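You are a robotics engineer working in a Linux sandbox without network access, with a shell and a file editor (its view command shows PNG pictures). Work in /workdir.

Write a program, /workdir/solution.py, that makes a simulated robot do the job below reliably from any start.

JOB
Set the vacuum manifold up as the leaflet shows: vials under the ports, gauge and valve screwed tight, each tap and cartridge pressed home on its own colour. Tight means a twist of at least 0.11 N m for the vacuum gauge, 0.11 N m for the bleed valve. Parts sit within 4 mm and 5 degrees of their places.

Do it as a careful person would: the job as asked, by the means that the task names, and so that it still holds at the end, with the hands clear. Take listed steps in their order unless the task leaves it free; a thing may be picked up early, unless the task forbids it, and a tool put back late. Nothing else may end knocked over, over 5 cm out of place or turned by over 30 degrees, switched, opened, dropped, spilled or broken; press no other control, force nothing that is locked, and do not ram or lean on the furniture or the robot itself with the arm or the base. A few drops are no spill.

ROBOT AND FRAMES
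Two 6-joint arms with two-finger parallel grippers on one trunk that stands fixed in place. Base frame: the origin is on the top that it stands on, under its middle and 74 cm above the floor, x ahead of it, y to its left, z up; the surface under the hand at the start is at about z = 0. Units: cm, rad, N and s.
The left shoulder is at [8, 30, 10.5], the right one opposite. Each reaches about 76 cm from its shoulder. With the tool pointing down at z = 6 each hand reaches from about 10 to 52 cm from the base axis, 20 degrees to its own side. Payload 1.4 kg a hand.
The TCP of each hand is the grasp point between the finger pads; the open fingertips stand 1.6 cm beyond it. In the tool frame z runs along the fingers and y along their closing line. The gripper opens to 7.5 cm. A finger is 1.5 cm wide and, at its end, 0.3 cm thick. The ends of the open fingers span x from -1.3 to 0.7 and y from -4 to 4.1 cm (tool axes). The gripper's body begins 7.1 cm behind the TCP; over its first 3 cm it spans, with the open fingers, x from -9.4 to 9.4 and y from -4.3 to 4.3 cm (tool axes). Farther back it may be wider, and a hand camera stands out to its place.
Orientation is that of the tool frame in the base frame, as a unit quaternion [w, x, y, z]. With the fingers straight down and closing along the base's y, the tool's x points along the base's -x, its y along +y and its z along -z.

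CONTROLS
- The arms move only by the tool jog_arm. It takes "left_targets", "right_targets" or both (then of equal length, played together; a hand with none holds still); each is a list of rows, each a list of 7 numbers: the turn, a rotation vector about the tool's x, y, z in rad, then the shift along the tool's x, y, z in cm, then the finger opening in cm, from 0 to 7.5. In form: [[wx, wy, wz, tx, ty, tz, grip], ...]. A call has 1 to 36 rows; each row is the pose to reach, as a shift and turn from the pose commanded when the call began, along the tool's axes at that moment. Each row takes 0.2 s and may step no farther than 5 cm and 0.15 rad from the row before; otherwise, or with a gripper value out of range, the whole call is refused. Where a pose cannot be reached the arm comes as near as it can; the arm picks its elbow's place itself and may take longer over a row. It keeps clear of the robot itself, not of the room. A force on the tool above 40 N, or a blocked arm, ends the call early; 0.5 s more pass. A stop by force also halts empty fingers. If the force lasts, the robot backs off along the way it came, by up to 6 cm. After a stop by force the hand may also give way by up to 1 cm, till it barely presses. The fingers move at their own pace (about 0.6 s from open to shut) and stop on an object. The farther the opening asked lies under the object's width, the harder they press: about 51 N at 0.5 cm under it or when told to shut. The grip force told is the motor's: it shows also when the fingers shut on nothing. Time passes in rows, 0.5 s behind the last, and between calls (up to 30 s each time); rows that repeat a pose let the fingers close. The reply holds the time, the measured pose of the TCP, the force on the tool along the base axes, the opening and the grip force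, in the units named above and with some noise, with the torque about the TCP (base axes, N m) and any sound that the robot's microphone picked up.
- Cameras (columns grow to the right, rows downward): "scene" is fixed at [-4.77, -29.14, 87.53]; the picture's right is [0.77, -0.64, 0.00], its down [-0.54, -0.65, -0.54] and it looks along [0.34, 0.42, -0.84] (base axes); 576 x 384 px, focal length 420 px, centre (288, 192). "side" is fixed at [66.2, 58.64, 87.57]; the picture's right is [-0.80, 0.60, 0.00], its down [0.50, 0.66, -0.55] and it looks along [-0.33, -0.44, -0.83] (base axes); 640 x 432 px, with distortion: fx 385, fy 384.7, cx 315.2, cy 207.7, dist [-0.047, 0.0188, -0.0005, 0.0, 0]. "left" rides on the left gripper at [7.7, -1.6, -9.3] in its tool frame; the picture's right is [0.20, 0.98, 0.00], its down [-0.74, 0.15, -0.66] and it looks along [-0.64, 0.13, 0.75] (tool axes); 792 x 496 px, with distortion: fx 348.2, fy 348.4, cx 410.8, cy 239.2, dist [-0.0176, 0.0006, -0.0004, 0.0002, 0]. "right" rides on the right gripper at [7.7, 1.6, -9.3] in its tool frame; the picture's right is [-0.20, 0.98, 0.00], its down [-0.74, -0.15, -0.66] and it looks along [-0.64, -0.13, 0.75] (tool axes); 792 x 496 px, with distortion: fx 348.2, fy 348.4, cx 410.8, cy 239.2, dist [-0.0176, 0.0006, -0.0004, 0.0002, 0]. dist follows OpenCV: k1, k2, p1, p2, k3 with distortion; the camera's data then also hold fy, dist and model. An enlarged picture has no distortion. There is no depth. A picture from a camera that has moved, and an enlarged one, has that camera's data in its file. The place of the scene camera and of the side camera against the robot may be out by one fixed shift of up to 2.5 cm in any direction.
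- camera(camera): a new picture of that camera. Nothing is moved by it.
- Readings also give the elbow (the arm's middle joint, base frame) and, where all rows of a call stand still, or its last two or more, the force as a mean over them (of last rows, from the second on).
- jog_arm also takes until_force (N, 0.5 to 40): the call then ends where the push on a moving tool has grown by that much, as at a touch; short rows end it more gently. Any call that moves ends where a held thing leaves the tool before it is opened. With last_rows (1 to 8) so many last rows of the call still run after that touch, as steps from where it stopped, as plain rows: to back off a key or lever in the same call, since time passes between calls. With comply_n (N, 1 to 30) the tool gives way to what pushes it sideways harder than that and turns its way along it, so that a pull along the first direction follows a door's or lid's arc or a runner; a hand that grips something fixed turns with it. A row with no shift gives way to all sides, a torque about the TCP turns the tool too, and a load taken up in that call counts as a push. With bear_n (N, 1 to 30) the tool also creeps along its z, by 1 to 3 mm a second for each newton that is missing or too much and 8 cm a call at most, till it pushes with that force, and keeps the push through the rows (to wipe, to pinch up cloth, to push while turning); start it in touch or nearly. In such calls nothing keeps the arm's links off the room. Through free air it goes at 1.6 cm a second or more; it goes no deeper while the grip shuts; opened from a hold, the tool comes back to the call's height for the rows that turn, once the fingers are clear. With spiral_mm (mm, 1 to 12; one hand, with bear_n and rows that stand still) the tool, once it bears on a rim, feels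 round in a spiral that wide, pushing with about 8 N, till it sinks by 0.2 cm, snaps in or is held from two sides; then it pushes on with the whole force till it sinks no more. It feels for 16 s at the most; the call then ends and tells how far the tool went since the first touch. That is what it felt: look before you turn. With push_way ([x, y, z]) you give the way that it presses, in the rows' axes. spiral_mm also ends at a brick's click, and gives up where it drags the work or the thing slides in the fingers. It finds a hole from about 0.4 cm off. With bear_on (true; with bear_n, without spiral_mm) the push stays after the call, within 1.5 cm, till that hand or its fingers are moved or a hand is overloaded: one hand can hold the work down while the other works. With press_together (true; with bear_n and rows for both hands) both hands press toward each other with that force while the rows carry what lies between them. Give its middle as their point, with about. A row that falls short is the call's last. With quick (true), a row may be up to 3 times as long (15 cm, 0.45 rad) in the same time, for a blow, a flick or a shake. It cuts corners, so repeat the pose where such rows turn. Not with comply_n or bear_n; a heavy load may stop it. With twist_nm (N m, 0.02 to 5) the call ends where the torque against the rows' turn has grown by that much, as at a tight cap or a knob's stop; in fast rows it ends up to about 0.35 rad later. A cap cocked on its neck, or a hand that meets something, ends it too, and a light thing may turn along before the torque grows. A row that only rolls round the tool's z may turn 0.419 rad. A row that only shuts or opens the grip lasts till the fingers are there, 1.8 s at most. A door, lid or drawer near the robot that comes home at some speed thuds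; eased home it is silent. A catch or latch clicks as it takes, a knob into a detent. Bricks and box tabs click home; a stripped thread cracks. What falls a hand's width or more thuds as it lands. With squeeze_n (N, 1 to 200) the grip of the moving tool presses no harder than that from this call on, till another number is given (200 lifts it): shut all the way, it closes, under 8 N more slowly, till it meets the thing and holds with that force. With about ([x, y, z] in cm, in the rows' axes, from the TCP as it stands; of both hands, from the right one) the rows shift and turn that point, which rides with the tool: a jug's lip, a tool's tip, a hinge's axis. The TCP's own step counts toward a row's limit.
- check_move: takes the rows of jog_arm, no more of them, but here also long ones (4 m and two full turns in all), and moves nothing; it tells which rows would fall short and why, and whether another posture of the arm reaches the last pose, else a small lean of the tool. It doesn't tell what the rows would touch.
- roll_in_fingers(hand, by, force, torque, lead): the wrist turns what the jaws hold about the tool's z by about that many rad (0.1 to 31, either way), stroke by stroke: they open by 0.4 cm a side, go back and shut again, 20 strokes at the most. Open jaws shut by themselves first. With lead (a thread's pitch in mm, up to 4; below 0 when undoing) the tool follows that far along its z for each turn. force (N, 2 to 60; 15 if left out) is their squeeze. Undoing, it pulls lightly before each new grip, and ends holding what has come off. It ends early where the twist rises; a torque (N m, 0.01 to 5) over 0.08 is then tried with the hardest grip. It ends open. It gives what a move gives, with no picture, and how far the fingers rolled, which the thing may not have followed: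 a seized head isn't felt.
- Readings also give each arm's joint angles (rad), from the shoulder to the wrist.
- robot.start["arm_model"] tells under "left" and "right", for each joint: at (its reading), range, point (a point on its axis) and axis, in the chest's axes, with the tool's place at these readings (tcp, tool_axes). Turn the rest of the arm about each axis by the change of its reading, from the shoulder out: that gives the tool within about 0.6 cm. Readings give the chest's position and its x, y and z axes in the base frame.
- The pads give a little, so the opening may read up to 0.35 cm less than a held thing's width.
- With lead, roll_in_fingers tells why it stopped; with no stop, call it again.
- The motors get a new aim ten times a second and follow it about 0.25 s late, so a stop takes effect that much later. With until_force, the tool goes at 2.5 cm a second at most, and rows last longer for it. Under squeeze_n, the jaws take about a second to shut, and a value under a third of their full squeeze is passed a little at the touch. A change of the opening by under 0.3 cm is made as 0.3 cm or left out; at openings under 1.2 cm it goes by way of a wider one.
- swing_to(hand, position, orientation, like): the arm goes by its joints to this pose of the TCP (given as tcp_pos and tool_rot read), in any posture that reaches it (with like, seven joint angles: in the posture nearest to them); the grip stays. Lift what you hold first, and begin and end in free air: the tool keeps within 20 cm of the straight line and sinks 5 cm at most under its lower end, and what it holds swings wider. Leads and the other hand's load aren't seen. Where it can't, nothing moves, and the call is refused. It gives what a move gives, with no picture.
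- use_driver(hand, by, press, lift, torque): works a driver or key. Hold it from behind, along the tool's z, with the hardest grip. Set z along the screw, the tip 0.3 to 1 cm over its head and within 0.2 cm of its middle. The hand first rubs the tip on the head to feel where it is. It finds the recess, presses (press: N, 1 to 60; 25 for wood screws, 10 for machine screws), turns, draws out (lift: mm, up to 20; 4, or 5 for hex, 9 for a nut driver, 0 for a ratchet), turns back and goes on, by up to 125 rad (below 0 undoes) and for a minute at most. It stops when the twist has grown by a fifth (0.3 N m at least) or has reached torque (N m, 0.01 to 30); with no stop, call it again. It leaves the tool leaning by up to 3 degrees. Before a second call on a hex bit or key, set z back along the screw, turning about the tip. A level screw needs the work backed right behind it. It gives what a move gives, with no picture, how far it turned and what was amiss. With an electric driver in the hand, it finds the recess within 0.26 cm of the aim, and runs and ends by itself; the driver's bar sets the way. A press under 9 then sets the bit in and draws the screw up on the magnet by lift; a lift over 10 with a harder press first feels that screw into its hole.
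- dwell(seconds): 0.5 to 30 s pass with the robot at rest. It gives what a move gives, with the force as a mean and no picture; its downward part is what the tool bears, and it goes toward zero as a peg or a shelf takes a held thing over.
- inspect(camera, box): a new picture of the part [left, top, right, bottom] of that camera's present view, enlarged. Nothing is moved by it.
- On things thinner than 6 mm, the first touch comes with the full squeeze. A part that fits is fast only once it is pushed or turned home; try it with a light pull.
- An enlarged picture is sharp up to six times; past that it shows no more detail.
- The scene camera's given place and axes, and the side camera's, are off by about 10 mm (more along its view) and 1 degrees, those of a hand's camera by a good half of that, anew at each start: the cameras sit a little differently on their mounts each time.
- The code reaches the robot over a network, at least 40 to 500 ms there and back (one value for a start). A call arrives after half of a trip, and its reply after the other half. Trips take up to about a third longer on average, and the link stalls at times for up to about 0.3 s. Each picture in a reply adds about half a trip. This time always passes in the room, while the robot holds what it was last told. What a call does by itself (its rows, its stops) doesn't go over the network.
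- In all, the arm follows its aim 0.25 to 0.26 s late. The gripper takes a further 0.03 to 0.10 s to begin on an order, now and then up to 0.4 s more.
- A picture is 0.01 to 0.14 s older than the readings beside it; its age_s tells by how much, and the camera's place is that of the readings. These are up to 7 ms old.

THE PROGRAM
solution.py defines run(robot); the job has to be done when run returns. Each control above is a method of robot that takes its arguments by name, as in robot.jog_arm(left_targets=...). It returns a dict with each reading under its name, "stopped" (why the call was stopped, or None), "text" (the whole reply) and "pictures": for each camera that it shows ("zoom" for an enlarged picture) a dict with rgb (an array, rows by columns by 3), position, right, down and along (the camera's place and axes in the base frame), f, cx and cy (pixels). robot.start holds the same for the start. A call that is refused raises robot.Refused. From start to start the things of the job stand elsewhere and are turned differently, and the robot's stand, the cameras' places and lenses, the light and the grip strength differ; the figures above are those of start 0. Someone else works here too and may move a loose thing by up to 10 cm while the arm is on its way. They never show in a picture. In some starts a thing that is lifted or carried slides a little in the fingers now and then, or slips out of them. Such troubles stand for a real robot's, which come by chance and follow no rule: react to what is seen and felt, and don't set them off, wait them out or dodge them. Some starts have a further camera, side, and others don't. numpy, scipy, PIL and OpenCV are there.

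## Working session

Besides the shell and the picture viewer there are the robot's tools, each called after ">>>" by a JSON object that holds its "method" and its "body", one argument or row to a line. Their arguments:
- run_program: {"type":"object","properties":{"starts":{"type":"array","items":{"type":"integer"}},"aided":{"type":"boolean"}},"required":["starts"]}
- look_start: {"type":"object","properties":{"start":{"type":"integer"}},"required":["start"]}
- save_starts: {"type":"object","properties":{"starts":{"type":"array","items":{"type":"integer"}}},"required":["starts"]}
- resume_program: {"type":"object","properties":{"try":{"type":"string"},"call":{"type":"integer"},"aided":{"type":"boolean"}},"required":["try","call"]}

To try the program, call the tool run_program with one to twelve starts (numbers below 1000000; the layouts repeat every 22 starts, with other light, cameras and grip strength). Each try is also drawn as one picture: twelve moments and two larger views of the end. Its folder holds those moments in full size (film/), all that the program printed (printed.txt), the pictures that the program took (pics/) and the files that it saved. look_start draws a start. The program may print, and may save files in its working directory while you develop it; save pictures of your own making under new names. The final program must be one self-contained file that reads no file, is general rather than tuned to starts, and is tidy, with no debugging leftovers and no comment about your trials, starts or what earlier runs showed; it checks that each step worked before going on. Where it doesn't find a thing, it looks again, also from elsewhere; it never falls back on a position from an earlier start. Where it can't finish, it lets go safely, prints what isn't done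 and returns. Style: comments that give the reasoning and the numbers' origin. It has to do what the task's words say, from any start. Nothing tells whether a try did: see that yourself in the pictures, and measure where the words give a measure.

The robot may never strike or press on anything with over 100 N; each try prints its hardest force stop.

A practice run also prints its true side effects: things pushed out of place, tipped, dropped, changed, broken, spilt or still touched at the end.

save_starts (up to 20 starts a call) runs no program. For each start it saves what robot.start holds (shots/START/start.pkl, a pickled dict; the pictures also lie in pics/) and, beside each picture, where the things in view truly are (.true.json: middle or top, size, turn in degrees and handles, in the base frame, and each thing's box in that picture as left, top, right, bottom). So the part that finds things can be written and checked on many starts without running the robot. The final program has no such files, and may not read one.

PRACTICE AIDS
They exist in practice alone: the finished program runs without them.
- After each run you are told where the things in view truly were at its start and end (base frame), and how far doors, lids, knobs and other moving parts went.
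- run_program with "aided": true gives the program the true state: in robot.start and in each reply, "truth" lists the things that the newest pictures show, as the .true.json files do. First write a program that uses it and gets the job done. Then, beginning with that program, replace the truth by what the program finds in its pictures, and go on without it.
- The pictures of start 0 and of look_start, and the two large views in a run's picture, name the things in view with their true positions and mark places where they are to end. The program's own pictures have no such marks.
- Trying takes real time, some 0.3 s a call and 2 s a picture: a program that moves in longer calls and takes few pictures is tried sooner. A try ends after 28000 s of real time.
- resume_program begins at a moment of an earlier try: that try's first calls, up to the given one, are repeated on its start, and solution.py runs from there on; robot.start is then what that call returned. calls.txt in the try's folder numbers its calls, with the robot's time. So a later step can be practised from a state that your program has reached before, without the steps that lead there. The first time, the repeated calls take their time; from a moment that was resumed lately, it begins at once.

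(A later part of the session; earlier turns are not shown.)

```bash
cd /workdir; cat src/e_world.py src/f_arm.py src/g_plan.py
```

```text
from d_calib import *  #dev


# ======================================================================================
# The things on the bench, the hand as a cloud of balls, and the room between them
# ======================================================================================

class Thing:
    """Something on the bench. pose is None while it is not known where it is."""

    def __init__(self, name, shape, kind=None, colour=None):
        self.name, self.shape, self.kind, self.colour = name, shape, kind or name, colour
        self.holder = self.grip = None      # the arm that has it, and the tool's pose in the thing's frame
        self.pose = self.mark = None

    @property
    def pose(self):
        return self._pose

    @pose.setter
    def pose(self, M):
        self._pose, self.solids = M, [] if M is None else self.shape.placed(M)

    def balls(self):
        """Balls (x, y, z, radius) that fill its solids, or for a plate line its rim."""
        out = []
        for s in self.shape.solids:
            a, b, h = s.half
            if not s.is_round:
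                r = min(h, 0.5)
                P = rectangle(span(max(a - r, 0)), span(max(b - r, 0)), r - h, int(a * 2) + 1, int(b * 2) + 1, corner=-0.2)
            elif h < 0.6 * a:
                r = max(h, 0.2)
                P = circle(0, 0, 0, max(a - r, 0), 10)
            else:
                r, P = a, line([0, 0, min(a / 2 - h, -0.01)], [0, 0, max(h - a / 2, 0.01)], int(2 * h / a))
            out.append(np.c_[apply(s.M, P[:, :3]), np.full(len(P), r)])
        return np.vstack(out)


# A finger's outline, measured in the hand's own pictures: z, its edge toward -x, and its thickness there.
# The other edge is straight, at x = 0.74, and the pad is flat.
FINGER = np.array([[-6.7, -9.4, 2.4], [-5.5, -9.4, 2.4], [-3.7, -5.0, 1.6], [-1.5, -2.8, 0.7], [0.1, -1.35, 0.42],
                   [1.07, -0.54, 0.27], [TIP, -0.3, 0.25]])
FINGER_BACK = 0.74


def finger_balls():
    """One finger, with its pad in the plane y = 0."""
    out, z = [], TIP - 0.125
    while z > -6:
        edge, thick = (np.interp(z, FINGER[:, 0], FINGER[:, k]) for k in (1, 2))
        r = thick / 2
        count = 2 + int((FINGER_BACK - edge - thick) / max(thick, 0.4))
        out += [(x, r, z, r) for x in np.linspace(edge + r, FINGER_BACK - r, count)]
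        if r > 0.25:        # the balls round the edges off: put the edges back
            out += [(edge + 0.1, 0.1, z, 0.1), (FINGER_BACK - 0.1, thick - 0.1, z, 0.1), (FINGER_BACK - 0.1, 0.1, z, 0.1)]
        z -= 0.3 + 0.3 * thick
    return np.array(out)


FINGER_BALLS = finger_balls()


@functools.lru_cache(maxsize=64)
def hand_balls(side, opening):
    """Fingers, rail, motor and camera. What is far from the fingertips is made fatter, as it errs more."""
    y = -2.0 * SIDES[side]
    rail = [(x, v, -7.9, 1.5) for x in np.linspace(-8.5, -0.3, 6) for v in np.linspace(-3.2, 3.2, 5)]
    motor = [(-4.4, 0, z, 3.6) for z in (-11.5, -14, -16.6)] + [(-8.3, v, -10, 1.8) for v in (-1.5, 1.5)]
    camera = [(x, y + v, z, 1.6) for x, z in ((8.6, -10.5), (9.7, -11.5), (8.6, -12.2)) for v in (-1.1, 1.1)]
    stalk = [(x, y * x / 9, -12, 2.0) for x in (0.5, 3, 5.5)]
    fingers = [(FINGER_BALLS + [0, opening / 2, 0, 0]) * [1, s, 1, 1] for s in (-1, 1)]
    balls = np.vstack([*fingers, rail, motor, camera, stalk])
    balls[:, 3] += 0.03 * np.maximum(-1.5 - balls[:, 2], 0)
    return balls


@functools.lru_cache(maxsize=64)
def hand_solids(opening):
    """What of the hand hides things from a camera."""
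    out = [box((-9.6, 0.8), span(4), (-9, -6.7)), cone(-20, -9, 3.2, x=-4.4)]
    for z0, z1 in ((0.5, TIP), (-0.3, 0.5), (-1.5, -0.3), (-2.6, -1.5), (-3.8, -2.6), (-6.7, -3.8)):
        edge, thick = (np.interp(z0, FINGER[:, 0], FINGER[:, k]) for k in (1, 2))
        out += [box((edge, FINGER_BACK), span(thick / 2, s * (opening + thick) / 2), (z0, z1)) for s in (-1, 1)]
    return out


def room_between(solids, P, radii, cap):
    """The least gap, up to cap, between the solids and each set of balls (P: sets x balls x 3)."""
    least = np.full(P.shape[:2], float(cap)).ravel()
    points, reach = P.reshape(-1, 3), np.tile(radii, len(P))
    low, high = (points - reach[:, None] - cap).T.copy(), (points + reach[:, None] + cap).T.copy()
    first, last = low.min(1, initial=np.inf), high.max(1, initial=-np.inf)
    for s in solids:
        a, b = s.centre - s.extent, s.centre + s.extent
        if (a < last).all() and (b > first).all():
            near = np.flatnonzero((low[2] < b[2]) & (low[1] < b[1]) & (high[1] > a[1]))
            near = near[(low[0, near] < b[0]) & (high[0, near] > a[0]) & (high[2, near] > a[2])]
            if len(near):
                least[near] = np.minimum(least[near], s.gap(points[near]) - reach[near])
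    return least.reshape(P.shape[:2]).min(1)


LINK_RADIUS = 4.6


def furniture():
    """The arms' feet and plates, and the scene camera's stand, as the side camera shows them."""
    out = [cone(0, 7, 6.5), rod(np.array([0, 0, 5.0]), np.array([-6, -6, 60]), 5)]
    for s in SIDES.values():
        out += [box((1, 10.8), span(10.5, 30 * s), (0, 1)), cone(0, 14, 5.2, x=6, y=30 * s)]
    return out


class World:
    def __init__(self):
        self.things, self.arms, self.fixed = {}, {}, furniture()

    def add(self, thing):
        self.things[thing.name] = thing
        return thing

    def solids(self, but=()):
        return [s for t in self.things.values() if t not in but and t.holder is None for s in t.solids]

    def screens(self, picture, but=()):
        """All that can hide a thing in this picture. Glass hides nothing."""
        return picture.robot + [s for t in self.things.values() if t not in but and t.holder is None
                                and t.kind not in ("tank", "vial", "unseen") for s in t.solids]

    def room(self, arm, Q, opening, cap=1.0, but=(), load=None):
        """The least gap round the arm in each of the postures Q, and the height of the hand's lowest point.
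        load: balls that it carries (tool frame)."""
        F = arm.model.frames(Q)
        balls = hand_balls(arm.side, round(float(opening), 1))
        balls = balls if load is None else np.vstack([balls, load])
        P = apply(F[-1], balls[:, :3])
        shoulder, elbow, wrist, hand = (F[k][:, None, :3, 3] for k in (1, 2, 3, 4))
        t = np.linspace(0, 1, 7)[:, None]
        links = np.concatenate([shoulder + t[3:] * (elbow - shoulder), elbow + t[1:] * (wrist - elbow), hand], 1)
        others = [s for other in self.arms.values() if other is not arm for s in other.solids(1.5)]
        gap = room_between(self.fixed + others + self.solids(but), np.concatenate([P, links], 1),
                           np.r_[balls[:, 3], np.full(links.shape[1], LINK_RADIUS)], cap)
        # The hand, and above all its camera, can also meet its own arm.
        big = (balls[:, 3] > 1) & (balls[:, 3] < 3)
        for a, b, size in ((shoulder, elbow, LINK_RADIUS), (elbow, wrist, LINK_RADIUS - 1)):
            along = np.clip(((P[:, big] - a) * (b - a)).sum(2) / ((b - a) ** 2).sum(2), 0, 1)
            own = norm(P[:, big] - a - along[..., None] * (b - a), axis=2) - balls[big, 3] - size
            gap = np.minimum(gap, np.where(own.min(1) < 0, own.min(1), cap))
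        return gap, (P[..., 2] - balls[:, 3] - 0.2 * (balls[:, 3] > 1)).min(1)
from e_world import *  #dev


# ======================================================================================
# Moving a soft arm with friction to a fraction of a millimetre
# ======================================================================================

# Measured on the arms, joint by joint.
STIFFNESS = np.array([80, 80, 80, 10, 10, 10.0])                        # N m for each rad that a joint lags
FRICTION = np.array([0.008, 0.018, 0.015, 0.016, 0.014, 0.012])         # rad by which a moving joint trails
PLAY = np.array([0.0039, 0.001, 0.0004, 0.0012, 0.0015, 0.0021])        # rad by which a link trails its motor
JUMP = np.array([0.002, 0.008, 0.008, 0.002, 0.002, 0.003])             # less than this cannot be set right


class Trouble(Exception):
    """A step did not go as planned. The job looks again and tries anew."""


class Arm:
    """q: the joints' angles less their play. aim: the joints of the pose that was last commanded."""

    def __init__(self, robot, model):
        self.robot, self.model, self.side = robot, model, model.side
        self.bias, self.way = np.zeros(6), np.zeros(6)
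        self.read = self.aim = joints_of(self.side, robot.start[self.side + "_joint angles"])
        self.grip, self.adrift, self.load = 7.5, True, None
        self.take(robot.start)

    def take(self, reply):
        read = joints_of(self.side, reply[self.side + "_joint angles"])
        pull = (self.aim - self.bias - read) / FRICTION
        moved = read - self.read
        self.way = np.where((np.abs(pull) > 0.6) & (np.abs(moved) > 2 * PLAY), np.sign(pull),
                            np.clip(self.way + moved / PLAY, -1, 1))
        self.read, self.q = read, read - PLAY * self.way
        self.opening = reply[self.side + "_opening"]
        self.force = np.array(reply[self.side + "_wrist_force"])
        self.reply = reply

    @property
    def tool(self):
        return self.model.tool(self.q)

    def solids(self, margin=0.0):
        F = self.model.frames(self.q)
        out = [rod(F[k][:3, 3], F[k + 1][:3, 3], LINK_RADIUS + margin) for k in (1, 2, 3)]
        out += [cone(-LINK_RADIUS - margin, LINK_RADIUS + margin, LINK_RADIUS + margin).moved(F[k]) for k in (2, 3, 4)]
        if margin:
            return out + [box((-9.6 - margin, 11 + margin), span(6 + margin), (-17, TIP + margin)).moved(F[-1])]
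        return out + [s.moved(F[-1]) for s in hand_solids(round(self.opening, 1)) + [box((0, 10.6), span(3.6), (-13, -9.7))]]

    def anchor(self, q=None):
        """Rows count from the commanded pose, which is not told after a stop. A swing sets it anew."""
        q = self.read if q is None else q
        M = forward(self.side, q)
        reply = self.robot.swing_to(hand=self.side, position=M[:3, 3].tolist(), like=reading_of(self.side, q),
                                    orientation=np.roll(Rotation.from_matrix(M[:3, :3]).as_quat(), 1).tolist())
        self.aim, self.bias = q, np.zeros(6)
        self.take(reply)
        self.adrift = np.abs(self.read - q).max() > 0.08

    def send(self, aims, **options):
        """Command these joint angles, one row each, with more rows between them where a step is too long."""
        aims = np.vstack([self.aim, aims])
        while True:
            poses = forward(self.side, aims)
            steps = to_twist(inv(poses[:-1]) @ poses[1:])
            long = np.flatnonzero((norm(steps[:, :3], axis=1) > 0.135) | (norm(steps[:, 3:], axis=1) > 4.8))
            if not len(long):
                break
            aims = np.insert(aims, long + 1, (aims[long] + aims[long + 1]) / 2, 0)
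        at = 0
        while at < len(aims) - 1:
            rows = to_twist(inv(poses[at]) @ poses[at:at + 37])
            fits = norm(np.diff(rows[:, :3], axis=0), axis=1) < 0.149      # far round, rotation vectors part faster
            rows = rows[1:1 + (len(fits) if fits.all() else fits.argmin())]
            reply = self.robot.jog_arm(**{self.side + "_targets": np.c_[rows, np.full(len(rows), self.grip)].tolist()},
                                       **options)
            at += len(rows)
            self.aim = aims[at]
            self.take(reply)
            if reply["stopped"]:
                self.aim, self.adrift = self.read + self.bias, True
                raise Trouble(f"the {self.side} arm stopped: {reply['stopped']}")

    def follow(self, Q, free=True):
        """Lead the joints through the angles Q. Each is led by as much as its friction makes it trail."""
        lead = FRICTION + PLAY
        way, last, aims = np.clip((self.aim - self.bias - self.q) / lead, -1, 1), self.q, []
        start = self.q
        for q in Q:
            way, last = np.clip(way + (q - last) / (JUMP / 2), -1, 1), q
            aims.append(q + self.bias + lead * way)
        self.send(aims)
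        if free:        # what a joint that has moved falls short now is sag: allow for it from here on
            sure = (np.abs(self.q - start) > 0.02) & (np.abs(way) > 0.99)
            self.bias = self.bias + np.where(sure, np.clip(Q[-1] - self.q, -0.03, 0.03) * 0.6, 0)

    def line(self, M, step=0.5):
        """Joint angles along the straight line from the tool's pose to M."""
        move = to_twist(inv(self.tool) @ M)
        count = int(max(norm(move[3:]) / step, norm(move[:3]) / (0.08 * step))) + 1
        Q, room = self.model.solve(self.tool @ from_twist(np.outer(np.arange(1, count + 1) / count, move)))
        if room[-1] < -0.01:
            raise Trouble(f"the {self.side} arm cannot reach there")
        return np.clip(Q, Q_LOW, Q_HIGH)

    def move(self, M, step=0.5, free=True):
        self.follow(self.line(M, step), free)

    def settle(self, M, point, within=0.04, tries=5):
        """Bring a point on the tool to where it is at the tool pose M, above all sideways.
        Shoulder and elbow jump rather than creep, so the other joints make up their small errors."""
        weights = np.array([40, 40, 40, 30, 30, 8.0])
        for _ in range(tries):
            error = np.r_[to_twist(M @ inv(self.tool))[:3], apply(M, point) - apply(self.tool, point)]
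            if norm(error[3:5]) < within and abs(error[5]) < 4 * within and norm(error[:3]) < 0.025:
                break
            J = jacobian(self.side, self.q, point)
            free = np.abs(np.linalg.lstsq(J, error, rcond=1e-4)[0]) > JUMP * [0, 1, 1, 0, 0, 0]
            step = np.zeros(6)
            step[free] = np.linalg.lstsq(np.vstack([J[:, free] * weights[:, None], 10 * np.eye(free.sum())]),
                                         np.r_[error * weights, np.zeros(free.sum())], rcond=None)[0]
            before, lead = self.q, FRICTION + PLAY
            moving = np.abs(step) > JUMP / 4
            self.send([np.where(moving, before + step + self.bias + lead * np.sign(step), self.aim)] * 2)
            self.bias = self.bias + np.where(moving, np.clip(before + step - self.q, -0.004, 0.004) * 0.6, 0)
        return apply(M, point) - apply(self.tool, point)

    def push(self, force, point, rows=4):
        """Press with a force (N, base axes) at a point on the tool, which is in touch. Each joint is
        wound up by its own torque, so no part of the push goes sideways."""
        torque = jacobian(self.side, self.q, point)[3:].T @ force / 100
        aim = self.q + self.bias + torque / STIFFNESS + np.clip(torque / STIFFNESS / 0.01, -1, 1) * FRICTION * 0.5
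        self.send(np.vstack([self.aim + np.outer(np.arange(1, rows + 1) / rows, aim - self.aim), aim]))

    def relax(self, rows=3):
        self.send(self.aim + np.outer(np.arange(1, rows + 1) / rows, self.q + self.bias - self.aim))

    def set_grip(self, opening, squeeze=None):
        self.grip = float(np.clip(opening, 0, 7.5))
        self.send([self.aim] * 2, **({} if squeeze is None else {"squeeze_n": squeeze}))
from f_arm import *  #dev


# ======================================================================================
# Ways through the air
# ======================================================================================

AIR, HEADROOM = 1.5, 9.5        # gap kept on the way; height kept, so that a vial that was moved is still cleared
RANDOM = np.random.default_rng(0)


def carried(arm):
    if arm.load is None:
        return None
    return np.c_[apply(inv(arm.load.grip), arm.load.balls[:, :3]), arm.load.balls[:, 3]]


def distances(side, Q):
    """Way (cm) of the hand's outer points from each posture to the next."""
    P = apply(forward(side, Q), [[0, 0, 4], [10, 0, -11], [-9, 0, -8]])
    return norm(np.diff(P, axis=0), axis=2).max(1)


def between(side, a, b, step=1.5):
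    rough = a + np.outer(np.linspace(0, 1, 9), b - a)
    return a + np.outer(np.linspace(0, 1, int(8 * distances(side, rough).max() / step) + 2), b - a)


def freedom(world, arm, Q, opening):
    gap, low = world.room(arm, Q, opening, AIR, load=carried(arm))
    return np.stack([gap, np.minimum(low, HEADROOM)], 1)


def route(world, arm, start, goal, opening):
    """Postures from start to goal that keep clear. Near its ends a way may be as tight as these are."""
    ends = freedom(world, arm, np.array([start, goal]), opening)
    at_ends = forward(arm.side, np.array([start, goal]))[:, :3, 3]

    def clear(Q):
        away = norm(forward(arm.side, Q)[:, None, :3, 3] - at_ends, axis=2)
        need = ends - [0.05, 0.3] + np.maximum(away - 2, 0)[..., None] * [0.08, 0.25]
        return (freedom(world, arm, Q, opening) >= np.minimum(need.min(1), [AIR, HEADROOM]) - 0.01).all(1)

    @functools.cache
    def linked(i, j):
        Q = between(arm.side, stops[i], stops[j])
        return clear(Q[2::4] if len(Q) > 8 else Q).all() and clear(Q).all()

    stops = [start, goal]
    if linked(0, 1):
        return between(arm.side, start, goal)
    # Try stops on the way, the shortest detours first. Most of them have the arm raised.
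    share, raised = RANDOM.choice([0, 0.25, 0.5, 0.75, 1], (300, 1)), RANDOM.uniform(0, 1, (300, 1))
    Q = start + share * (goal - start) + raised * (RANDOM.normal(0, 0.4, (300, 6)) - [0, 0.45, 0.15, 0.1, 0, 0])
    Q = np.clip(Q, Q_LOW + 0.05, Q_HIGH - 0.05)
    Q = Q[clear(Q) & (np.abs(inverse(arm.side, forward(arm.side, Q))[0] - Q).max(1) < 0.01)
          & (inverse(arm.side, forward(arm.side, Q))[1] > 0.04)]
    size = np.array([1.5, 1.5, 1.2, 0.8, 0.8, 0.6])
    stops += list(Q[np.argsort(norm((Q - start) * size, axis=1) + norm((Q - goal) * size, axis=1))][::2][:70])
    firsts, lasts = [], []
    for k in range(2, len(stops)):
        lasts += [k] * bool(linked(k, 1))
        firsts += [k] * bool(linked(0, k))
        for i, j in [(k, j) for j in lasts[::-1][:4] if k in firsts] + [(i, k) for i in firsts[:4] if k in lasts]:
            if i == j or linked(i, j):
                way = [start, stops[i], stops[j], goal]
                return np.vstack([between(arm.side, a, b) for a, b in zip(way, way[1:])])
    raise Trouble(f"no free way for the {arm.side} arm")


def column(world, arm, M, opening, way=EZ):
    """Postures from the tool pose M straight up (or along way), till the hand is in free air or can go no farther."""
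    Q, reach = arm.model.solve(shift(np.outer(np.arange(0, 16, 0.7), way)) @ M)
    gap, low = freedom(world, arm, Q, opening).T
    worse = (reach < min(0.03, reach[0] - 0.001)) | (gap < min(gap[0] - 0.15, 0.3))
    done = (gap >= AIR) & (low >= HEADROOM)
    return Q[:min(np.argmax(np.r_[worse, True]), np.argmax(np.r_[done, True]) + 1)]


def paced(side, Q, speed):
    """The rows (0.2 s each) that run through Q at speed cm a row, with a soft start and end."""
    way = np.r_[0, np.cumsum(np.maximum(distances(side, Q), 22 * np.abs(np.diff(Q, axis=0)).max(1)))]
    marks = [0.0]
    while marks[-1] < way[-1]:
        marks.append(marks[-1] + min(speed, 0.7 + 0.6 * marks[-1], 0.5 + 0.35 * (way[-1] - marks[-1])))
    return np.stack([np.interp(marks[1:] or [0], way, q) for q in Q.T], 1)


def travel(world, arm, M, opening=None, way=EZ):
    """Rise, cross over and come down (against way) to the tool pose M. An empty hand sets its opening aloft."""
    if arm.adrift:
        arm.anchor()
    widest = max(arm.opening, opening or 0)
    up, down = column(world, arm, arm.tool, arm.opening), column(world, arm, M, opening or arm.opening, way)[::-1]
    across = route(world, arm, up[-1], down[0], widest)
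    if opening is not None and abs(opening - arm.grip) > 0.25:
        if len(up) > 1:
            arm.follow(paced(arm.side, up, 3))
        up, arm.grip = up[-1:], float(opening)
    arm.follow(paced(arm.side, np.vstack([up, across, down]), 3.6))


def travel_joints(world, arm, q, opening=None):
    travel(world, arm, arm.model.tool(np.asarray(q, float)), opening)


# ======================================================================================
# Grips. A grip is the tool's pose in the thing's frame. Round parts take it from any side.
# ======================================================================================

# For each kind: the radius where it is held, heights for grips from the side and from the top, the squeeze (N).
HOLDS = {"tap": (0.56, [2.8, 3.05, 3.25], [3.0], 45), "cartridge": (0.8, [2.8, 3.8, 4.8, 5.8], [], 45),
         "vial": (0.8, [4.0, 5.5, 6.8], [6.6, 7.0], 18), "valve": (1.32, [2.35], [2.35], 45),
         "gauge": (2.085, [2.4], [2.4], 45), "rack": (None, [], [7.3], 50), "cover": (None, [], [4.7], 50)}
PAD_END = np.array([[0.74, 1.15], [0.6, TIP], [-0.3, TIP], [-0.54, 1.07], [-1.35, 0.1]])      # x, z


def leaning_grip(slant, flip, height, pad):
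    """The tool leans by slant from the part's axis toward its x. pad: the pads' point (x, z) on that axis."""
    sin, cos = np.sin(slant), np.cos(slant)
    return frame([-sin, 0, -cos], flip * np.array([-cos, 0, sin]), [0, 0, height]) @ shift(-pad[0], 0, -pad[1])


class Grips:
    """The grips for one kind of thing: poses, widths, costs, and how far each leans from the axis."""

    def __init__(self, kind):
        radius, sides, tops, self.squeeze = HOLDS[kind]
        rows = []
        for flip in (1, -1):
            if radius is None:
                half, y = (2.02, 1.28) if kind == "rack" else (2.48, 1.8)
                rows += [(flat(0, y, k * PI / 2) @ leaning_grip(slant, flip, tops[0], (0, 0.3)),
                          2 * half if k % 2 else 1.1, slant + 1.5 * (k % 2), slant)
                         for k in range(4) for slant in np.radians([0, 10, 20, 30, 40])]
                continue
            for slant in np.radians([0, 10, 20, 30]):
                rows += [(leaning_grip(slant, flip, h, (0.1, 0.65)), 2 * radius, 0.4 * k, slant) for k, h in enumerate(tops)]
            for slant in np.radians([42, 48, 56, 65, 77, 90, 105, 120, 135]):
                inward = np.array([flip * np.cos(slant), np.sin(slant)])
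                # How far the fingers reach past the axis: no farther than the bench under a lying part lets them.
                for past in sorted({min(radius - 0.17, 1.0), min(radius - 0.17, 1.0) - 0.15 * (1 + (radius > 1))}):
                    pad = np.array([0.1, 0.9])
                    pad = pad + ((PAD_END @ inward).max() - past - pad @ inward) * inward
                    rows += [(leaning_grip(slant, flip, h, pad), 2 * radius, 0.5 / past - 0.3, slant) for h in sides]
        self.poses, self.widths, self.costs, self.slants = (np.array(v) for v in zip(*rows))
        self.turns = turn(EZ, np.arange(1 if radius is None else 24) * PI / 12)


GRIPS = {kind: Grips(kind) for kind in HOLDS}


class Options:
    """For each grip of a thing at M: the cost of its best side, with the tool's pose and the opening for it.

    The arm must reach there and lift higher. A hand that takes the thing has the thing in its way too.
    """

    def __init__(self, world, arm, thing, M, wanted, taking, lift, but=(), extra=None):
        grips, count = GRIPS[thing.kind], len(wanted)
        self.cost, self.tool, self.opening = np.full(count, np.inf), np.zeros((count, 4, 4)), np.zeros(count)
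        style, side = (k.ravel() for k in np.meshgrid(np.flatnonzero(wanted), np.arange(len(grips.turns))))
        local = grips.turns[side] @ grips.poses[style]
        tools = M @ local
        lean = np.abs(tools[:, 2, 1])       # of the closing line: jaws that lean press a lying part aside
        keep = (tools[:, 2, 2] < 0.05) & (lean < 0.45) & (inverse(arm.side, tools)[1] > -0.1)
        style, local, tools, lean = style[keep], local[keep], tools[keep], lean[keep]
        if not len(style):
            return
        Q, reach = arm.model.solve(tools, 2)
        reach = np.minimum(reach, arm.model.solve(shift(0, 0, lift) @ tools, 1)[1] + 0.03)
        cost = np.where(reach > 0.06, 0.12 / np.clip(reach, 0.06, 0.4) + 4 * lean, np.inf)
        cost += 0 if extra is None else extra(tools, Q)
        width, gap, opening = grips.widths[style], np.full(len(style), -1.0), np.zeros(len(style))
        own = [s.moved(M) for s in thing.shape.solids] if taking else []
        for w in np.unique(width):
            k = np.flatnonzero(np.isfinite(cost) & (width == w))
            balls = hand_balls(arm.side, round(w, 1))
            k = k[(apply(tools[k], balls[:, :3])[..., 2] - balls[:, 3]).min(1) > 0.05]
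            if taking and len(k):       # the shut jaws must bear on nothing but the part's waist
                k = k[room_between(thing.shape.solids, apply(local[k], balls[:, :3]), balls[:, 3], 0.1) > -0.1]
            for spare in (0.25, 0.5, 0.9) if taking else (0.45,):
                if not len(k):
                    break
                now, low = world.room(arm, Q[k], w + 2 * spare, 0.9, [thing, *but])
                balls = hand_balls(arm.side, round(w + 2 * spare, 1))
                now = np.minimum(now, room_between(own, apply(tools[k], balls[:, :3]), balls[:, 3], 0.9))
                better = (now > gap[k]) & (low > 0.06)
                gap[k[better]], opening[k[better]] = now[better], w + 2 * spare
                k = k[better & (now > spare - 0.1)]
        cost += np.where(gap > 0.06, 0.4 / (np.abs(gap) + 0.04), np.inf)
        for k in np.argsort(-cost):
            self.cost[style[k]], self.tool[style[k]], self.opening[style[k]] = cost[k], tools[k], opening[k]
```

```bash
cd /workdir; cat src/h_eyes.py src/j_survey.py; cat dev/harness.py dev/fake.py dev/dv.py
```

```text
from g_plan import *  #dev


# ======================================================================================
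# Taking pictures
# ======================================================================================

class Eyes:
    def __init__(self, robot, world, survey):
        self.robot, self.world, self.survey = robot, world, survey
        self.lenses = {name: Picture(data) for name, data in robot.start["pictures"].items()}

    def lens(self, camera):
        """A camera's lens at the place where the camera is now."""
        lens = self.lenses[camera]
        if camera in SIDES:
            arm = self.world.arms[camera]
            lens.pose = arm.model.camera(arm.q)
        return lens

    def robot_solids(self, camera):
        eye = self.lens(camera).pose[:3, 3]
        return [s for arm in self.world.arms.values() for s in arm.solids() if s.gap(eye) > 0.5]

    def shown(self, side, cameras, P, opening, solids=()):
        """For each pose of a hand's camera, which of the points it would show past the fingers and the solids."""
        lens, local = self.lenses[side], apply(inv(cameras), P)
        uv = lens.pixels(local)
        seen = (local[..., 2] > 4) & lens.inside(uv, 12)
        cell = (np.where(seen[..., None], uv, 0) / 8).astype(int)
        seen &= ~self.blind(side, round(opening, 1))[cell[..., 1], cell[..., 0]]
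        for row, M in zip(seen, cameras if len(solids) else ()):
            row[row] = ~hidden(solids, P[row], M[:3, 3])
        return seen

    @functools.cache
    def blind(self, side, opening):
        """Cells of 8 x 8 px that the hand itself covers in its camera's picture."""
        lens = self.lenses[side]
        u, v = np.meshgrid(np.arange(4, lens.size[0] + 4, 8), np.arange(4, lens.size[1] + 4, 8))
        rays = np.stack([(u - lens.centre[0]) / lens.f, (v - lens.centre[1]) / lens.f, np.ones(u.shape)], -1)
        mount = self.survey.arms[side].mount
        covered = hidden(hand_solids(opening), apply(mount, 40 * rays.reshape(-1, 3)), mount[:3, 3])
        return cv2.dilate(covered.reshape(u.shape).astype(np.uint8), np.ones((3, 3), np.uint8)) > 0

    def viewpoints(self, arm, targets, distance, elevation=(35, 90), count=150):
        """Postures, clear of everything, in which the hand's camera faces one of the targets."""
        n = 20 * count
        around, up = RANDOM.uniform(-PI, PI, n), np.arcsin(RANDOM.uniform(*np.sin(np.radians(elevation)), n))
        back = np.c_[np.cos(around) * np.cos(up), np.sin(around) * np.cos(up), np.sin(up)]
        eyes = RANDOM.choice(np.reshape(targets, (-1, 3)), n) + back * RANDOM.uniform(*distance, (n, 1))
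        # The fingers fill the picture's lower part, so the camera aims a little under the target.
        tools = frame(-back, RANDOM.normal(size=(n, 3)), eyes) @ turn(EX, -0.27) @ inv(arm.model.mount)
        Q, reach = inverse(arm.side, tools)
        Q = Q[(reach > 0.1) & (np.abs(Q[:, 4]) < 1.2) & (tools[:, 2, 2] < 0.2)][:2 * count]
        gap, low = self.world.room(arm, Q, arm.grip, 3, load=carried(arm))
        return Q[(gap >= 3) & (low > HEADROOM + 1)][:count]

    def take(self, camera, centre=None, radius=None):
        """A picture, enlarged round a ball if one is given."""
        lens = self.lens(camera)
        if centre is None:
            picture = Picture(self.robot.camera(camera=camera)["pictures"][camera])
        else:
            half = lens.size / 2 * np.clip(radius * lens.f / norm(centre - lens.pose[:3, 3]) / (lens.size[1] / 2), 1 / 6, 1)
            middle = np.clip(lens.project(centre), half, lens.size - half)
            reply = self.robot.inspect(camera=camera, box=np.r_[middle - half, middle + half].round().tolist())
            picture = Picture(reply["pictures"]["zoom"])
        picture.camera = camera
        if camera in SIDES:
            arm = self.world.arms[camera]
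            picture.side, picture.opening = camera, arm.opening
            picture.q = inverse(camera, picture.given @ inv(MOUNTS[camera]))[0] - PLAY * arm.way
            self.survey.update(picture)
        else:
            picture.pose = lens.pose @ inv(lens.given) @ picture.given
        picture.robot = self.robot_solids(camera)
        return picture


# ======================================================================================
# Finding the big things with no first guess: by their pattern of holes or coloured rings
# ======================================================================================

def round_spots(mask):
    """Middle and longest diameter (px) of each elliptic blob."""
    out = []
    for contour in cv2.findContours(mask.astype(np.uint8), cv2.RETR_LIST, cv2.CHAIN_APPROX_NONE)[0]:
        if 14 < len(contour) < 260:
            (u, v), (a, b), _ = cv2.fitEllipse(contour)
            if a > 0.3 * b and abs(cv2.contourArea(contour) / (PI / 4 * a * b) - 1) < 0.12:
                out.append((u, v, b))
    return out


def dark_spots(picture):
    grey = picture.image[..., 0]
    ground, dark = (cv2.morphologyEx(grey, cv2.MORPH_CLOSE, np.ones((k, k), np.uint8)) for k in (41, 3))
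    out = []
    for level in (0.3, 0.45, 0.6):
        out += [(*s, 0) for s in round_spots(dark < level * ground) if all(norm(np.subtract(s, o[:3])[:2]) > 4 for o in out)]
    return np.reshape(out, (-1, 4))


def colour_share(image, colour):
    """From 0 to 1: how surely each pixel is of this colour, by its hue and its saturation."""
    along = image[..., 1] * colour[1] + image[..., 2] * colour[2]
    across = np.abs(image[..., 1] * colour[2] - image[..., 2] * colour[1])
    return np.clip((along - 2 * across) / (image[..., 0] + 12) / 0.3 - 0.5, 0, 1)


def ring_spots(picture):
    out = []
    for k, colour in enumerate(COLOURS.values()):
        mask = (colour_share(picture.image, colour) > 0.3).astype(np.uint8)
        for contour in cv2.findContours(mask, cv2.RETR_EXTERNAL, cv2.CHAIN_APPROX_NONE)[0]:
            if 20 < len(contour) < 500:
                middle, size, _ = cv2.minAreaRect(contour)
                out.append((*middle, max(size), k))
    return np.reshape(out, (-1, 4))


# For each thing: how its spots are found, their places (x, y, z, label), their diameter, and how many must show.
PATTERNS = {"holders": (dark_spots, np.c_[HOLDER_HOLES[:10, :3], np.zeros(10)], 1.57, 5),
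            "rack": (dark_spots, np.array([[*hole, RACK_TOP, 0] for hole in PORTS]), 1.64, 4),
            "cover": (ring_spots, np.array([[*port, COVER_TOP, k] for k, port in enumerate(PORTS)]), 2.7, 3)}


def find_pattern(thing, picture, screens):
    """The best fit of a thing that stands on the bench to one picture, or None."""
    finder, model, diameter, needed = PATTERNS[thing.kind]
    spots = finder(picture)
    if len(spots) < needed:
        return None
    P = picture.on_level(spots[:, :2], model[0, 2])
    size = spots[:, 2] / picture.f * ((P - picture.pose[:3, 3]) @ picture.pose[:3, 2]) / diameter
    spots, P = (v[(size > 0.6) & (size < 1.5)] for v in (spots, P))
    places, wanted = P[:, 0] + 1j * P[:, 1], model[:, 0] + 1j * model[:, 1]
    guesses = {}
    for i, j in itertools.permutations(range(len(spots)), 2):
        for a in np.flatnonzero((model[:-1, 3] == spots[i, 3]) & (model[1:, 3] == spots[j, 3])):
            scale = (places[j] - places[i]) / (wanted[a + 1] - wanted[a])
            # The holders lie across the bench; a half turn would fit most of their holes too.
            if 0.75 < abs(scale) < 1.3 and (thing.kind != "holders" or abs(np.angle(scale)) < 0.5):
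                off = np.abs((places[i] + (wanted - wanted[a]) * scale)[:, None] - places) + 9 * (model[:, 3:] != spots[:, 3])
                match = tuple(np.where(off.min(1) < 1.0, off.argmin(1), -1))
                guesses[match] = shift(P[i]) @ turn(EZ, np.angle(scale)) @ shift(-model[a, :3])
    ranked = sorted(guesses, key=lambda match: match.count(-1))
    best = None
    for match in ranked[:6]:
        used, M = np.array(match) >= 0, guesses[match]
        if used.sum() < needed or match.count(-1) > ranked[0].count(-1) + 1:
            break
        x = least_squares(lambda x: np.r_[(picture.project(apply(M @ from_twist(x), model[used, :3]))
                                           - spots[np.array(match)[used], :2]).ravel(), x / [0.03, 0.03, 0.1, 1, 1, 1]],
                          np.zeros(6)).x
        result = fit(thing.shape, M @ from_twist(x), [picture], spread(3, 1), (9, 7, 5, 4, 3, 2), lambda p: screens)
        if best is None or result.score * result.seen ** 0.3 > best.score * best.seen ** 0.3:
            best = result
    return best if best is not None and best.score > 0.5 and best.seen > 60 else None
from h_eyes import *  #dev


# ======================================================================================
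# The first look round: calibrate both arms and picture the whole bench
# ======================================================================================

def pixel_doubt(picture, M, points, covariance):
    """The largest standard deviation (px) of points of a thing whose pose has this covariance."""
    J = np.concatenate([-skew(points), np.broadcast_to(np.eye(3), (len(points), 3, 3))], 2)
    sizes = np.sqrt(np.einsum("nij,jk,nik->n", J, covariance, J) / 3)
    return (sizes * picture.f / norm(apply(M, points) - picture.pose[:3, 3], axis=1)).max()


class Scout:
    def __init__(self, robot):
        self.world, self.survey = World(), Survey()
        self.world.arms = self.arms = {side: Arm(robot, model) for side, model in self.survey.arms.items()}
        self.eyes = Eyes(robot, self.world, self.survey)
        self.pictures, self.sighted = [], set()
        add = self.world.add
        self.holders, self.leaflet = add(Thing("holders", holders_shape())), add(Thing("leaflet", leaflet_shape()))
        self.rack, self.cover = add(Thing("rack", rack_shape())), add(Thing("cover", cover_shape()))
        self.walls, self.unseen = add(Thing("walls", walls_shape())), add(Thing("unseen", unseen_shape()))
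        self.unseen.pose = np.eye(4)

    def park(self, arm):
        """Fold an arm up over its own side of the bench."""
        outward = 0.9 if arm.side == "left" else -0.6 if self.holders.pose is not None and self.holders.pose[1, 3] < -27 else 0
        q = np.array([outward, -0.55, 1.45, 1.2, 0, 0])
        if np.abs(arm.q - q).max() > 0.1:
            travel_joints(self.world, arm, q)

    def go(self, arm, q):
        """Take an arm to a posture for a picture. False if there is no way."""
        try:
            travel_joints(self.world, arm, q)
        except Trouble:
            return False
        return True

    def snap(self, arm):
        picture = self.eyes.take(arm.side)
        self.pictures.append(picture)
        if len(self.survey.finger_sightings[arm.side]) < 5:
            self.sight_fingers(picture)
        for thing in (self.holders, self.cover, self.rack):
            self.sight(thing, picture)
        self.solve()
        return picture

    def sight_fingers(self, picture):
        """The fingers in a picture tie the camera to the place where things are gripped."""
        shape, tool = fingers_shape(picture.opening), self.survey.arms[picture.side].tool(picture.q)
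        first = not self.survey.finger_sightings[picture.side]
        guesses = slide(shape, tool, picture, 45, keep=3) if first else [tool]
        result = max((fit(shape, M, [picture], spread(1, 0.7), (20, 16, 10, 6, 4, 2) if first else (6, 4, 3, 2))
                      for M in guesses), key=lambda r: r.score)
        if result.score > 0.5:
            self.survey.add_fingers(picture, result)

    def sight(self, thing, picture):
        if (thing, picture) in self.sighted:
            return
        screens, result = self.world.screens(picture, [thing]), None
        if thing.mark is not None:
            outline = Outline(picture, thing.shape, thing.pose, screens)
            if len(outline.points) < 0.3 * outline.all or norm(thing.pose[:3, 3] - picture.pose[:3, 3]) > 55:
                return
            doubt = self.survey.doubt(picture.side, picture.q, thing.pose, thing.mark)
            reach = 3 + 2.5 * pixel_doubt(picture, thing.pose, outline.points, doubt)
            if reach < 14:
                result = fit(thing.shape, thing.pose, [picture], 4 * doubt + spread(0.3, 0.1),
                             np.geomspace(reach, 2, 4), lambda p: screens)
                # Once it lies on the right edges, the picture alone is to speak.
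                result = fit(thing.shape, result.pose, [picture], spread(3, 1), (2.5, 2), lambda p: screens)
        if result is None or result.score < 0.5:
            result = find_pattern(thing, picture, screens)
        if result is None or (thing.mark is not None and norm(result.pose[:3, 3] - thing.pose[:3, 3]) > 9):
            return
        if thing.mark is None:
            taken = any(s.gap(result.pose[:3, 3]) < 2 for s in self.holders.solids)      # their holes look like the rack's
            if result.score < 0.6 or result.seen < 150 or taken or (thing is self.rack and self.holders.mark is None):
                return
            thing.mark = Mark(flat(*result.pose[:2, 3], yaw_of(result.pose)), level=(0.03, 0.02, 0.0))
        self.sighted.add((thing, picture))
        self.survey.add(picture, thing.mark, result)

    def solve(self):
        self.survey.solve(3)
        for thing in self.world.things.values():
            if thing.mark is not None:
                thing.pose = thing.mark.pose
        for picture in self.pictures:
            before = picture.pose
            self.survey.update(picture)
            picture.robot = [s.moved(picture.pose @ inv(before)) for s in picture.robot]
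        if self.holders.pose is not None:
            self.walls.pose = self.holders.pose

    def find_holders(self):
        for arm in self.arms.values():
            arm.anchor(arm.read - [0, 0.4, 0, 0.15, 0, 0])
        self.park(self.arms["left"])
        arm = self.arms["right"]
        for shoulder, yaw in itertools.product((0.2, 0.35), (0.4, 0.05, 0.7)):
            if self.holders.mark is None and self.go(arm, [yaw, shoulder, 1.3 - shoulder, 1.45, 0, 0]):
                self.snap(arm)
        if self.holders.mark is None:
            raise Trouble("the holder blocks were not found")

    def calibration_view(self, arm):
        """Go where a sighting of a known thing tells most about the arm's flaws."""
        marked = [t for t in (self.holders, self.cover, self.rack) if t.mark is not None]
        Q = self.eyes.viewpoints(arm, [t.pose[:3, 3] + [0, 0, 3] for t in marked], (20, 42), (30, 90), 300)
        cameras, worth = arm.model.camera(Q), np.zeros(len(Q))
        for thing in marked:
            P = apply(thing.pose, thing.shape.edges[::12, :3])
            share = self.eyes.shown(arm.side, cameras, P, arm.grip).mean(1)
            far = norm(cameras[:, :3, 3] - thing.pose[:3, 3], axis=1)
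            # A whole thing seen from 25 cm gives its pose to about 0.15 degrees and 0.04 cm.
            sharp = np.linalg.inv(spread(0.15, 0.04)) * (share ** 2 * (share > 0.55) * (25 / far) ** 3)[:, None, None]
            gain = np.linalg.slogdet(np.eye(6) + sharp @ self.survey.doubt(arm.side, Q, thing.pose, thing.mark))[1]
            worth = np.maximum(worth, gain) + 0.2 * np.minimum(worth, gain)
        for k in np.argsort(0.3 * np.abs(Q - arm.q).max(1) - worth)[:4]:
            if self.go(arm, Q[k]):
                return self.snap(arm)

    def bench_points(self):
        x, y = np.meshgrid(np.arange(9, 68, 2.5), np.arange(-34, 76, 2.5) + self.holders.pose[1, 3])
        P = np.c_[x.ravel(), y.ravel(), np.full(x.size, 0.8)]
        local = apply(inv(self.holders.pose), P)
        solids = self.world.fixed + self.holders.solids
        return P[(np.min([s.gap(P) for s in solids], 0) > 0.5) & ~((local[:, 0] > 20) & (np.abs(local[:, 1] - 25) < 23))]

    def covering_view(self, arm, P, pictures):
        """Go where a picture adds most to what the pictures show of the points P. Returns that picture."""
        solids = [s for t in self.world.things.values() if t.kind not in ("unseen", "vial", "walls") for s in t.solids]

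        def sights(side, cameras):
            rays = cameras[:, None, :3, 3] - P
            sharp = np.minimum(32 / norm(rays, axis=2), 1) ** 2 * np.minimum(unit(rays)[..., 2] / 0.6, 1)
            return self.eyes.shown(side, cameras, P, arm.grip, solids) * sharp, unit(rays)

        had = [sights(p.side, p.pose[None]) for p in pictures]
        lack = np.exp(-1.2 * sum((w[0] for w, _ in had), np.zeros(len(P))))
        Q = self.eyes.viewpoints(arm, RANDOM.choice(P, 60, p=lack / lack.sum()), (24, 45), (45, 90), 70)
        if not len(Q):
            return None
        worth, rays = sights(arm.side, arm.model.camera(Q))
        for w, known in had:        # a second look from the same side tells little
            worth = worth * (1 - 0.7 * w * ((rays * known).sum(2) > 0.95))
        worth = worth @ lack
        for k in np.argsort(-worth / (1 + 0.05 * np.abs(Q - arm.q).max(1)))[:4]:
            if self.go(arm, Q[k]):
                return self.snap(arm)

    def look_round(self):
        self.find_holders()
        P = self.bench_points()
        for side in ("right", "left"):
            arm = self.arms[side]
            own = P[P[:, 1] * SIDES[side] > -3]
            for _ in range(4):
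                self.calibration_view(arm)
            for _ in range(2 + len(own) // 150):
                self.covering_view(arm, own, self.pictures)
            for _ in range(5):
                self.calibration_view(arm)
            self.park(arm)
        for picture in self.pictures:
            for thing in (self.holders, self.cover, self.rack):
                self.sight(thing, picture)
        self.solve()
import sys,os,time,pickle,glob,traceback
sys.path[:0]=['/workdir/src','/workdir/dev']
import numpy as np,cv2
np.set_printoptions(precision=2,suppress=True,linewidth=190)
import b_vision
_log=[None]; STATE=dict(clock=0,calls=0,pics=0)
def log(*a):
    if _log[0] is None: _log[0]=open('log.txt','a',buffering=1) if 'runs' in os.getcwd() else sys.stdout
    print(f"[{STATE['calls']} t{STATE['clock']:.0f} c{time.process_time():.0f} p{STATE['pics']}]",*a,file=_log[0])
class Tap:
    def __init__(s,r): s.r=r; s.start=r.start; s.Refused=r.Refused; s.rec=[]
    def __getattr__(s,n):
        def call(**k):
            STATE['calls']+=1; o=getattr(s.r,n)(**k); STATE['clock']=o.get('clock',STATE['clock'])
            for p in o.get('pictures',{}).values(): STATE['pics']+=1; p['id']=(os.getcwd(),STATE['calls'])
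            if o.get('stopped'): log('STOPPED',n,o['stopped'])
            if 'truth' in o: STATE['truth']=o['truth']
            return o
        return call
_init=b_vision.Picture.__init__
def init(s,data,*a): _init(s,data,*a); s.id=data.get('id')
b_vision.Picture.__init__=init
def getstate(s):
    d=dict(s.__dict__)
    if d.get('id'): d.pop('rgb',None)
    for k in('evidence','depth'): d.pop(k,None)
    return d
def getattr_(s,n):
    if n=='rgb':
        f=glob.glob(f'{s.id[0]}/pics/{s.id[1]:03d}_*.png'); s.rgb=cv2.imread(f[0])[...,::-1].copy(); return s.rgb
    raise AttributeError(n)
b_vision.Picture.__getstate__=getstate; b_vision.Picture.__getattr__=getattr_
class P(pickle.Pickler):
    def persistent_id(s,o):
        if isinstance(o,Tap): return 'robot'
        if isinstance(o,b_vision.Shape): return 'shape'
def save(job,name):
    with open(name+'.pkl','wb') as f: P(f).dump(job)
def restore(path,robot=None,shape=None):
    class U(pickle.Unpickler):
        def persistent_load(s,i): return robot if i=='robot' else None
    job=U(open(path,'rb')).load()
    import c_shapes as C
    for t in job.world.things.values():
        f=getattr(C,t.kind+'_shape',None)
        if f: t.shape=f(C.COLOURS[t.colour]) if t.colour else f(); t.pose=t.pose; t.__dict__.pop('balls',None)
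    return job
from harness import *
from j_survey import *
import f_arm
class Fake:
    """kinematics only; pictures are the start's"""
    class Refused(Exception): pass
    def __init__(s,n):
        s.start=pickle.load(open(f'/workdir/shots/{n}/start.pkl','rb')); s.now={k:v for k,v in s.start.items() if k!='pictures'}; s.now['stopped']=None; s.M={}; s.rows=0
    def put(s,side,M):
        s.M[side]=M; q,room=inverse(side,M); assert room>-.06,(q,room); s.now[side+'_joint angles']=reading_of(side,q); return dict(s.now)
    def swing_to(s,hand,position,orientation,like): return s.put(hand,pose(Rotation.from_quat(np.roll(orientation,-1)).as_matrix(),position))
    def jog_arm(s,**k):
        side='left' if 'left_targets' in k else 'right'; R=np.array(k[side+'_targets']); s.rows+=len(R); s.now['clock']+=.2*len(R)+.5; s.now[side+'_opening']=R[-1,6]; return s.put(side,s.M[side]@from_twist(R[-1,:6]))
    def camera(s,camera):
        C=s.M[camera]@MOUNTS[camera]; return dict(pictures={camera:dict(s.start['pictures'][camera],position=C[:3,3],right=C[:3,0],down=C[:3,1],along=C[:3,2])})
if __name__=='__main__':
    for n,y in((0,-7),(2,-37)):
        S=Scout(Tap(Fake(n))); print([ (s,a.q) for s,a in S.arms.items()])
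        def sight(thing,p):
            if thing is S.holders and thing.mark is None: thing.mark=Mark(flat(39.5,y),(.03,.02,0)); S.survey.marks.append(thing.mark)
        S.sight=sight; S.sight_fingers=lambda p:0; S.look_round(); log(len(S.pictures),[S.arms[s].tool[:3,3] for s in SIDES],S.arms['right'].model.tool(S.pictures[0].q)[:3,3])
import sys,pickle,time; sys.path.insert(0,'/workdir/src'); sys.path.insert(0,'/workdir/dev')
from d_calib import *
from ld import *
np.set_printoptions(precision=3,suppress=True,linewidth=170)
def P_(l):
    p=Picture(pic(l)); p.side=l['side']; p.opening=l['r'].get(l['side']+'_opening'); p.tag=l['tag']; p.zoom=l['zoom']; p.file=l.get('file'); return p
def draw(p,items,size=600,pad=25,centre=None,scale=None,gain=1):
    O=[Outline(p,s,M) for s,M in items]; uv=np.vstack([o.uv for o in O]+[np.zeros((0,2))])
    if centre is None:
        if not len(uv): uv=np.array([[0,0],p.size])
        centre=(uv.min(0)+uv.max(0))/2; scale=size/((uv.max(0)-uv.min(0)).max()+pad)
    A=np.array([[scale,0,size/2-scale*centre[0]],[0,scale,size/2-scale*centre[1]]])
    im=cv2.warpAffine(np.clip(p.rgb[...,::-1]*float(gain),0,255).astype(np.uint8),A,(size,size),flags=cv2.INTER_CUBIC)
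    for o in O:
        off,ok=o.match(2) if len(o.uv) else ([],[])
        for u,k,f in zip(o.uv,ok,off):
            cv2.circle(im,tuple(((u*scale+A[:,2])*16).round().astype(int).tolist()),18,(0,255,0) if k and abs(f)<1 else (255,0,255),-1,cv2.LINE_AA,4)
    return im
def sheet(ims,cols,name='a'):
    ims=list(ims); ims+=[ims[0]*0]*(-len(ims)%cols)
    cv2.imwrite(f'/workdir/v/{name}.png',np.vstack([np.hstack(ims[i:i+cols]) for i in range(0,len(ims),cols)]))
def ortho(p,M,x,y,res=25,grid=1):
    X,Y=np.meshgrid(np.arange(x[0],x[1],1/res),np.arange(y[1],y[0],-1/res))
    im=sample(np.ascontiguousarray(p.rgb[...,::-1]),p.project(apply(M,np.stack([X,Y,0*X],-1).reshape(-1,3))).reshape(X.shape+(2,)))
    for k in range(int(np.ceil(x[0])),int(x[1])+1,grid):
        u=int((k-x[0])*res); cv2.line(im,(u,0),(u,8),(0,255,255)); 
        if k%2==0: cv2.putText(im,str(k),(u-6,20),0,0.35,(0,255,255))
        for j in range(int(np.ceil(y[0])),int(y[1])+1,grid): cv2.circle(im,(u,int((y[1]-j)*res)),1,(0,0,255) if k*j==0 else (0,255,255),-1)
    for k in range(int(np.ceil(y[0])),int(y[1])+1,grid):
        if k%2==0: cv2.putText(im,str(k),(2,int((y[1]-k)*res)+4),0,0.35,(0,255,255))
    return im
def tune(make,g,views,keys=None,its=4,reach=2,screens=lambda p:(),verbose=True):
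    """views: list of [pictures, pose, prior]; refines the numbers g of a shape"""
    keys=list(g) if keys is None else keys; g=dict(g)
    for it in range(its):
        H=np.eye(len(keys))*1e-1; b=np.zeros(len(keys)); sh=make(**g); sh2=[make(**{**g,k:g[k]+1e-3}) for k in keys]; sc=[]
        for v in views:
            f=fit(sh,v[1],v[0],v[2],(reach*1.5,reach),screens,mean=v[3] if len(v)>3 else None); v[1]=M=f.pose; sc.append(f.score); A=[];B=[];R=[]
            for p in v[0]:
                eye=apply(inv(M),p.pose[:3,3]); allr=lambda s:(s.edges if s.curved is None else np.vstack([s.edges,s.curved(eye)]))
                o=Outline(p,sh,M,screens(p))
                if len(o.points)<4: continue
                E=allr(sh); idx=norm(E[None,:,:6]-o.rows[:,None,:6],axis=2).argmin(1); r,ok=o.match(reach); w=ok/(1+(r/(reach/3))**2); J=o.jacobian(M)
                D=[allr(s) for s in sh2]
                A.append(J*w[:,None]); R.append(r*w); B.append(np.array([((d[idx,:3]-E[idx,:3])/1e-3*J[:,3:]).sum(1) if len(d)==len(E) else 0*r for d in D]).T*w[:,None])
            if not A: continue
            A,B,R=np.vstack(A),np.vstack(B),np.concatenate(R); K=np.linalg.inv(A.T@A+2.25*np.linalg.inv(v[2]))
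            H+=B.T@B-B.T@A@K@A.T@B; b+=B.T@R
        d=np.clip(np.linalg.solve(H,b),-.15,.15)
        for k,x in zip(keys,d): g[k]=round(float(g[k]+x),3)
    if verbose: print('score',np.percentile(sc,[10,50,90]),{k:(g[k],round(float(s),3)) for k,s in zip(keys,np.sqrt(np.diag(np.linalg.inv(H))))})
    return g
```

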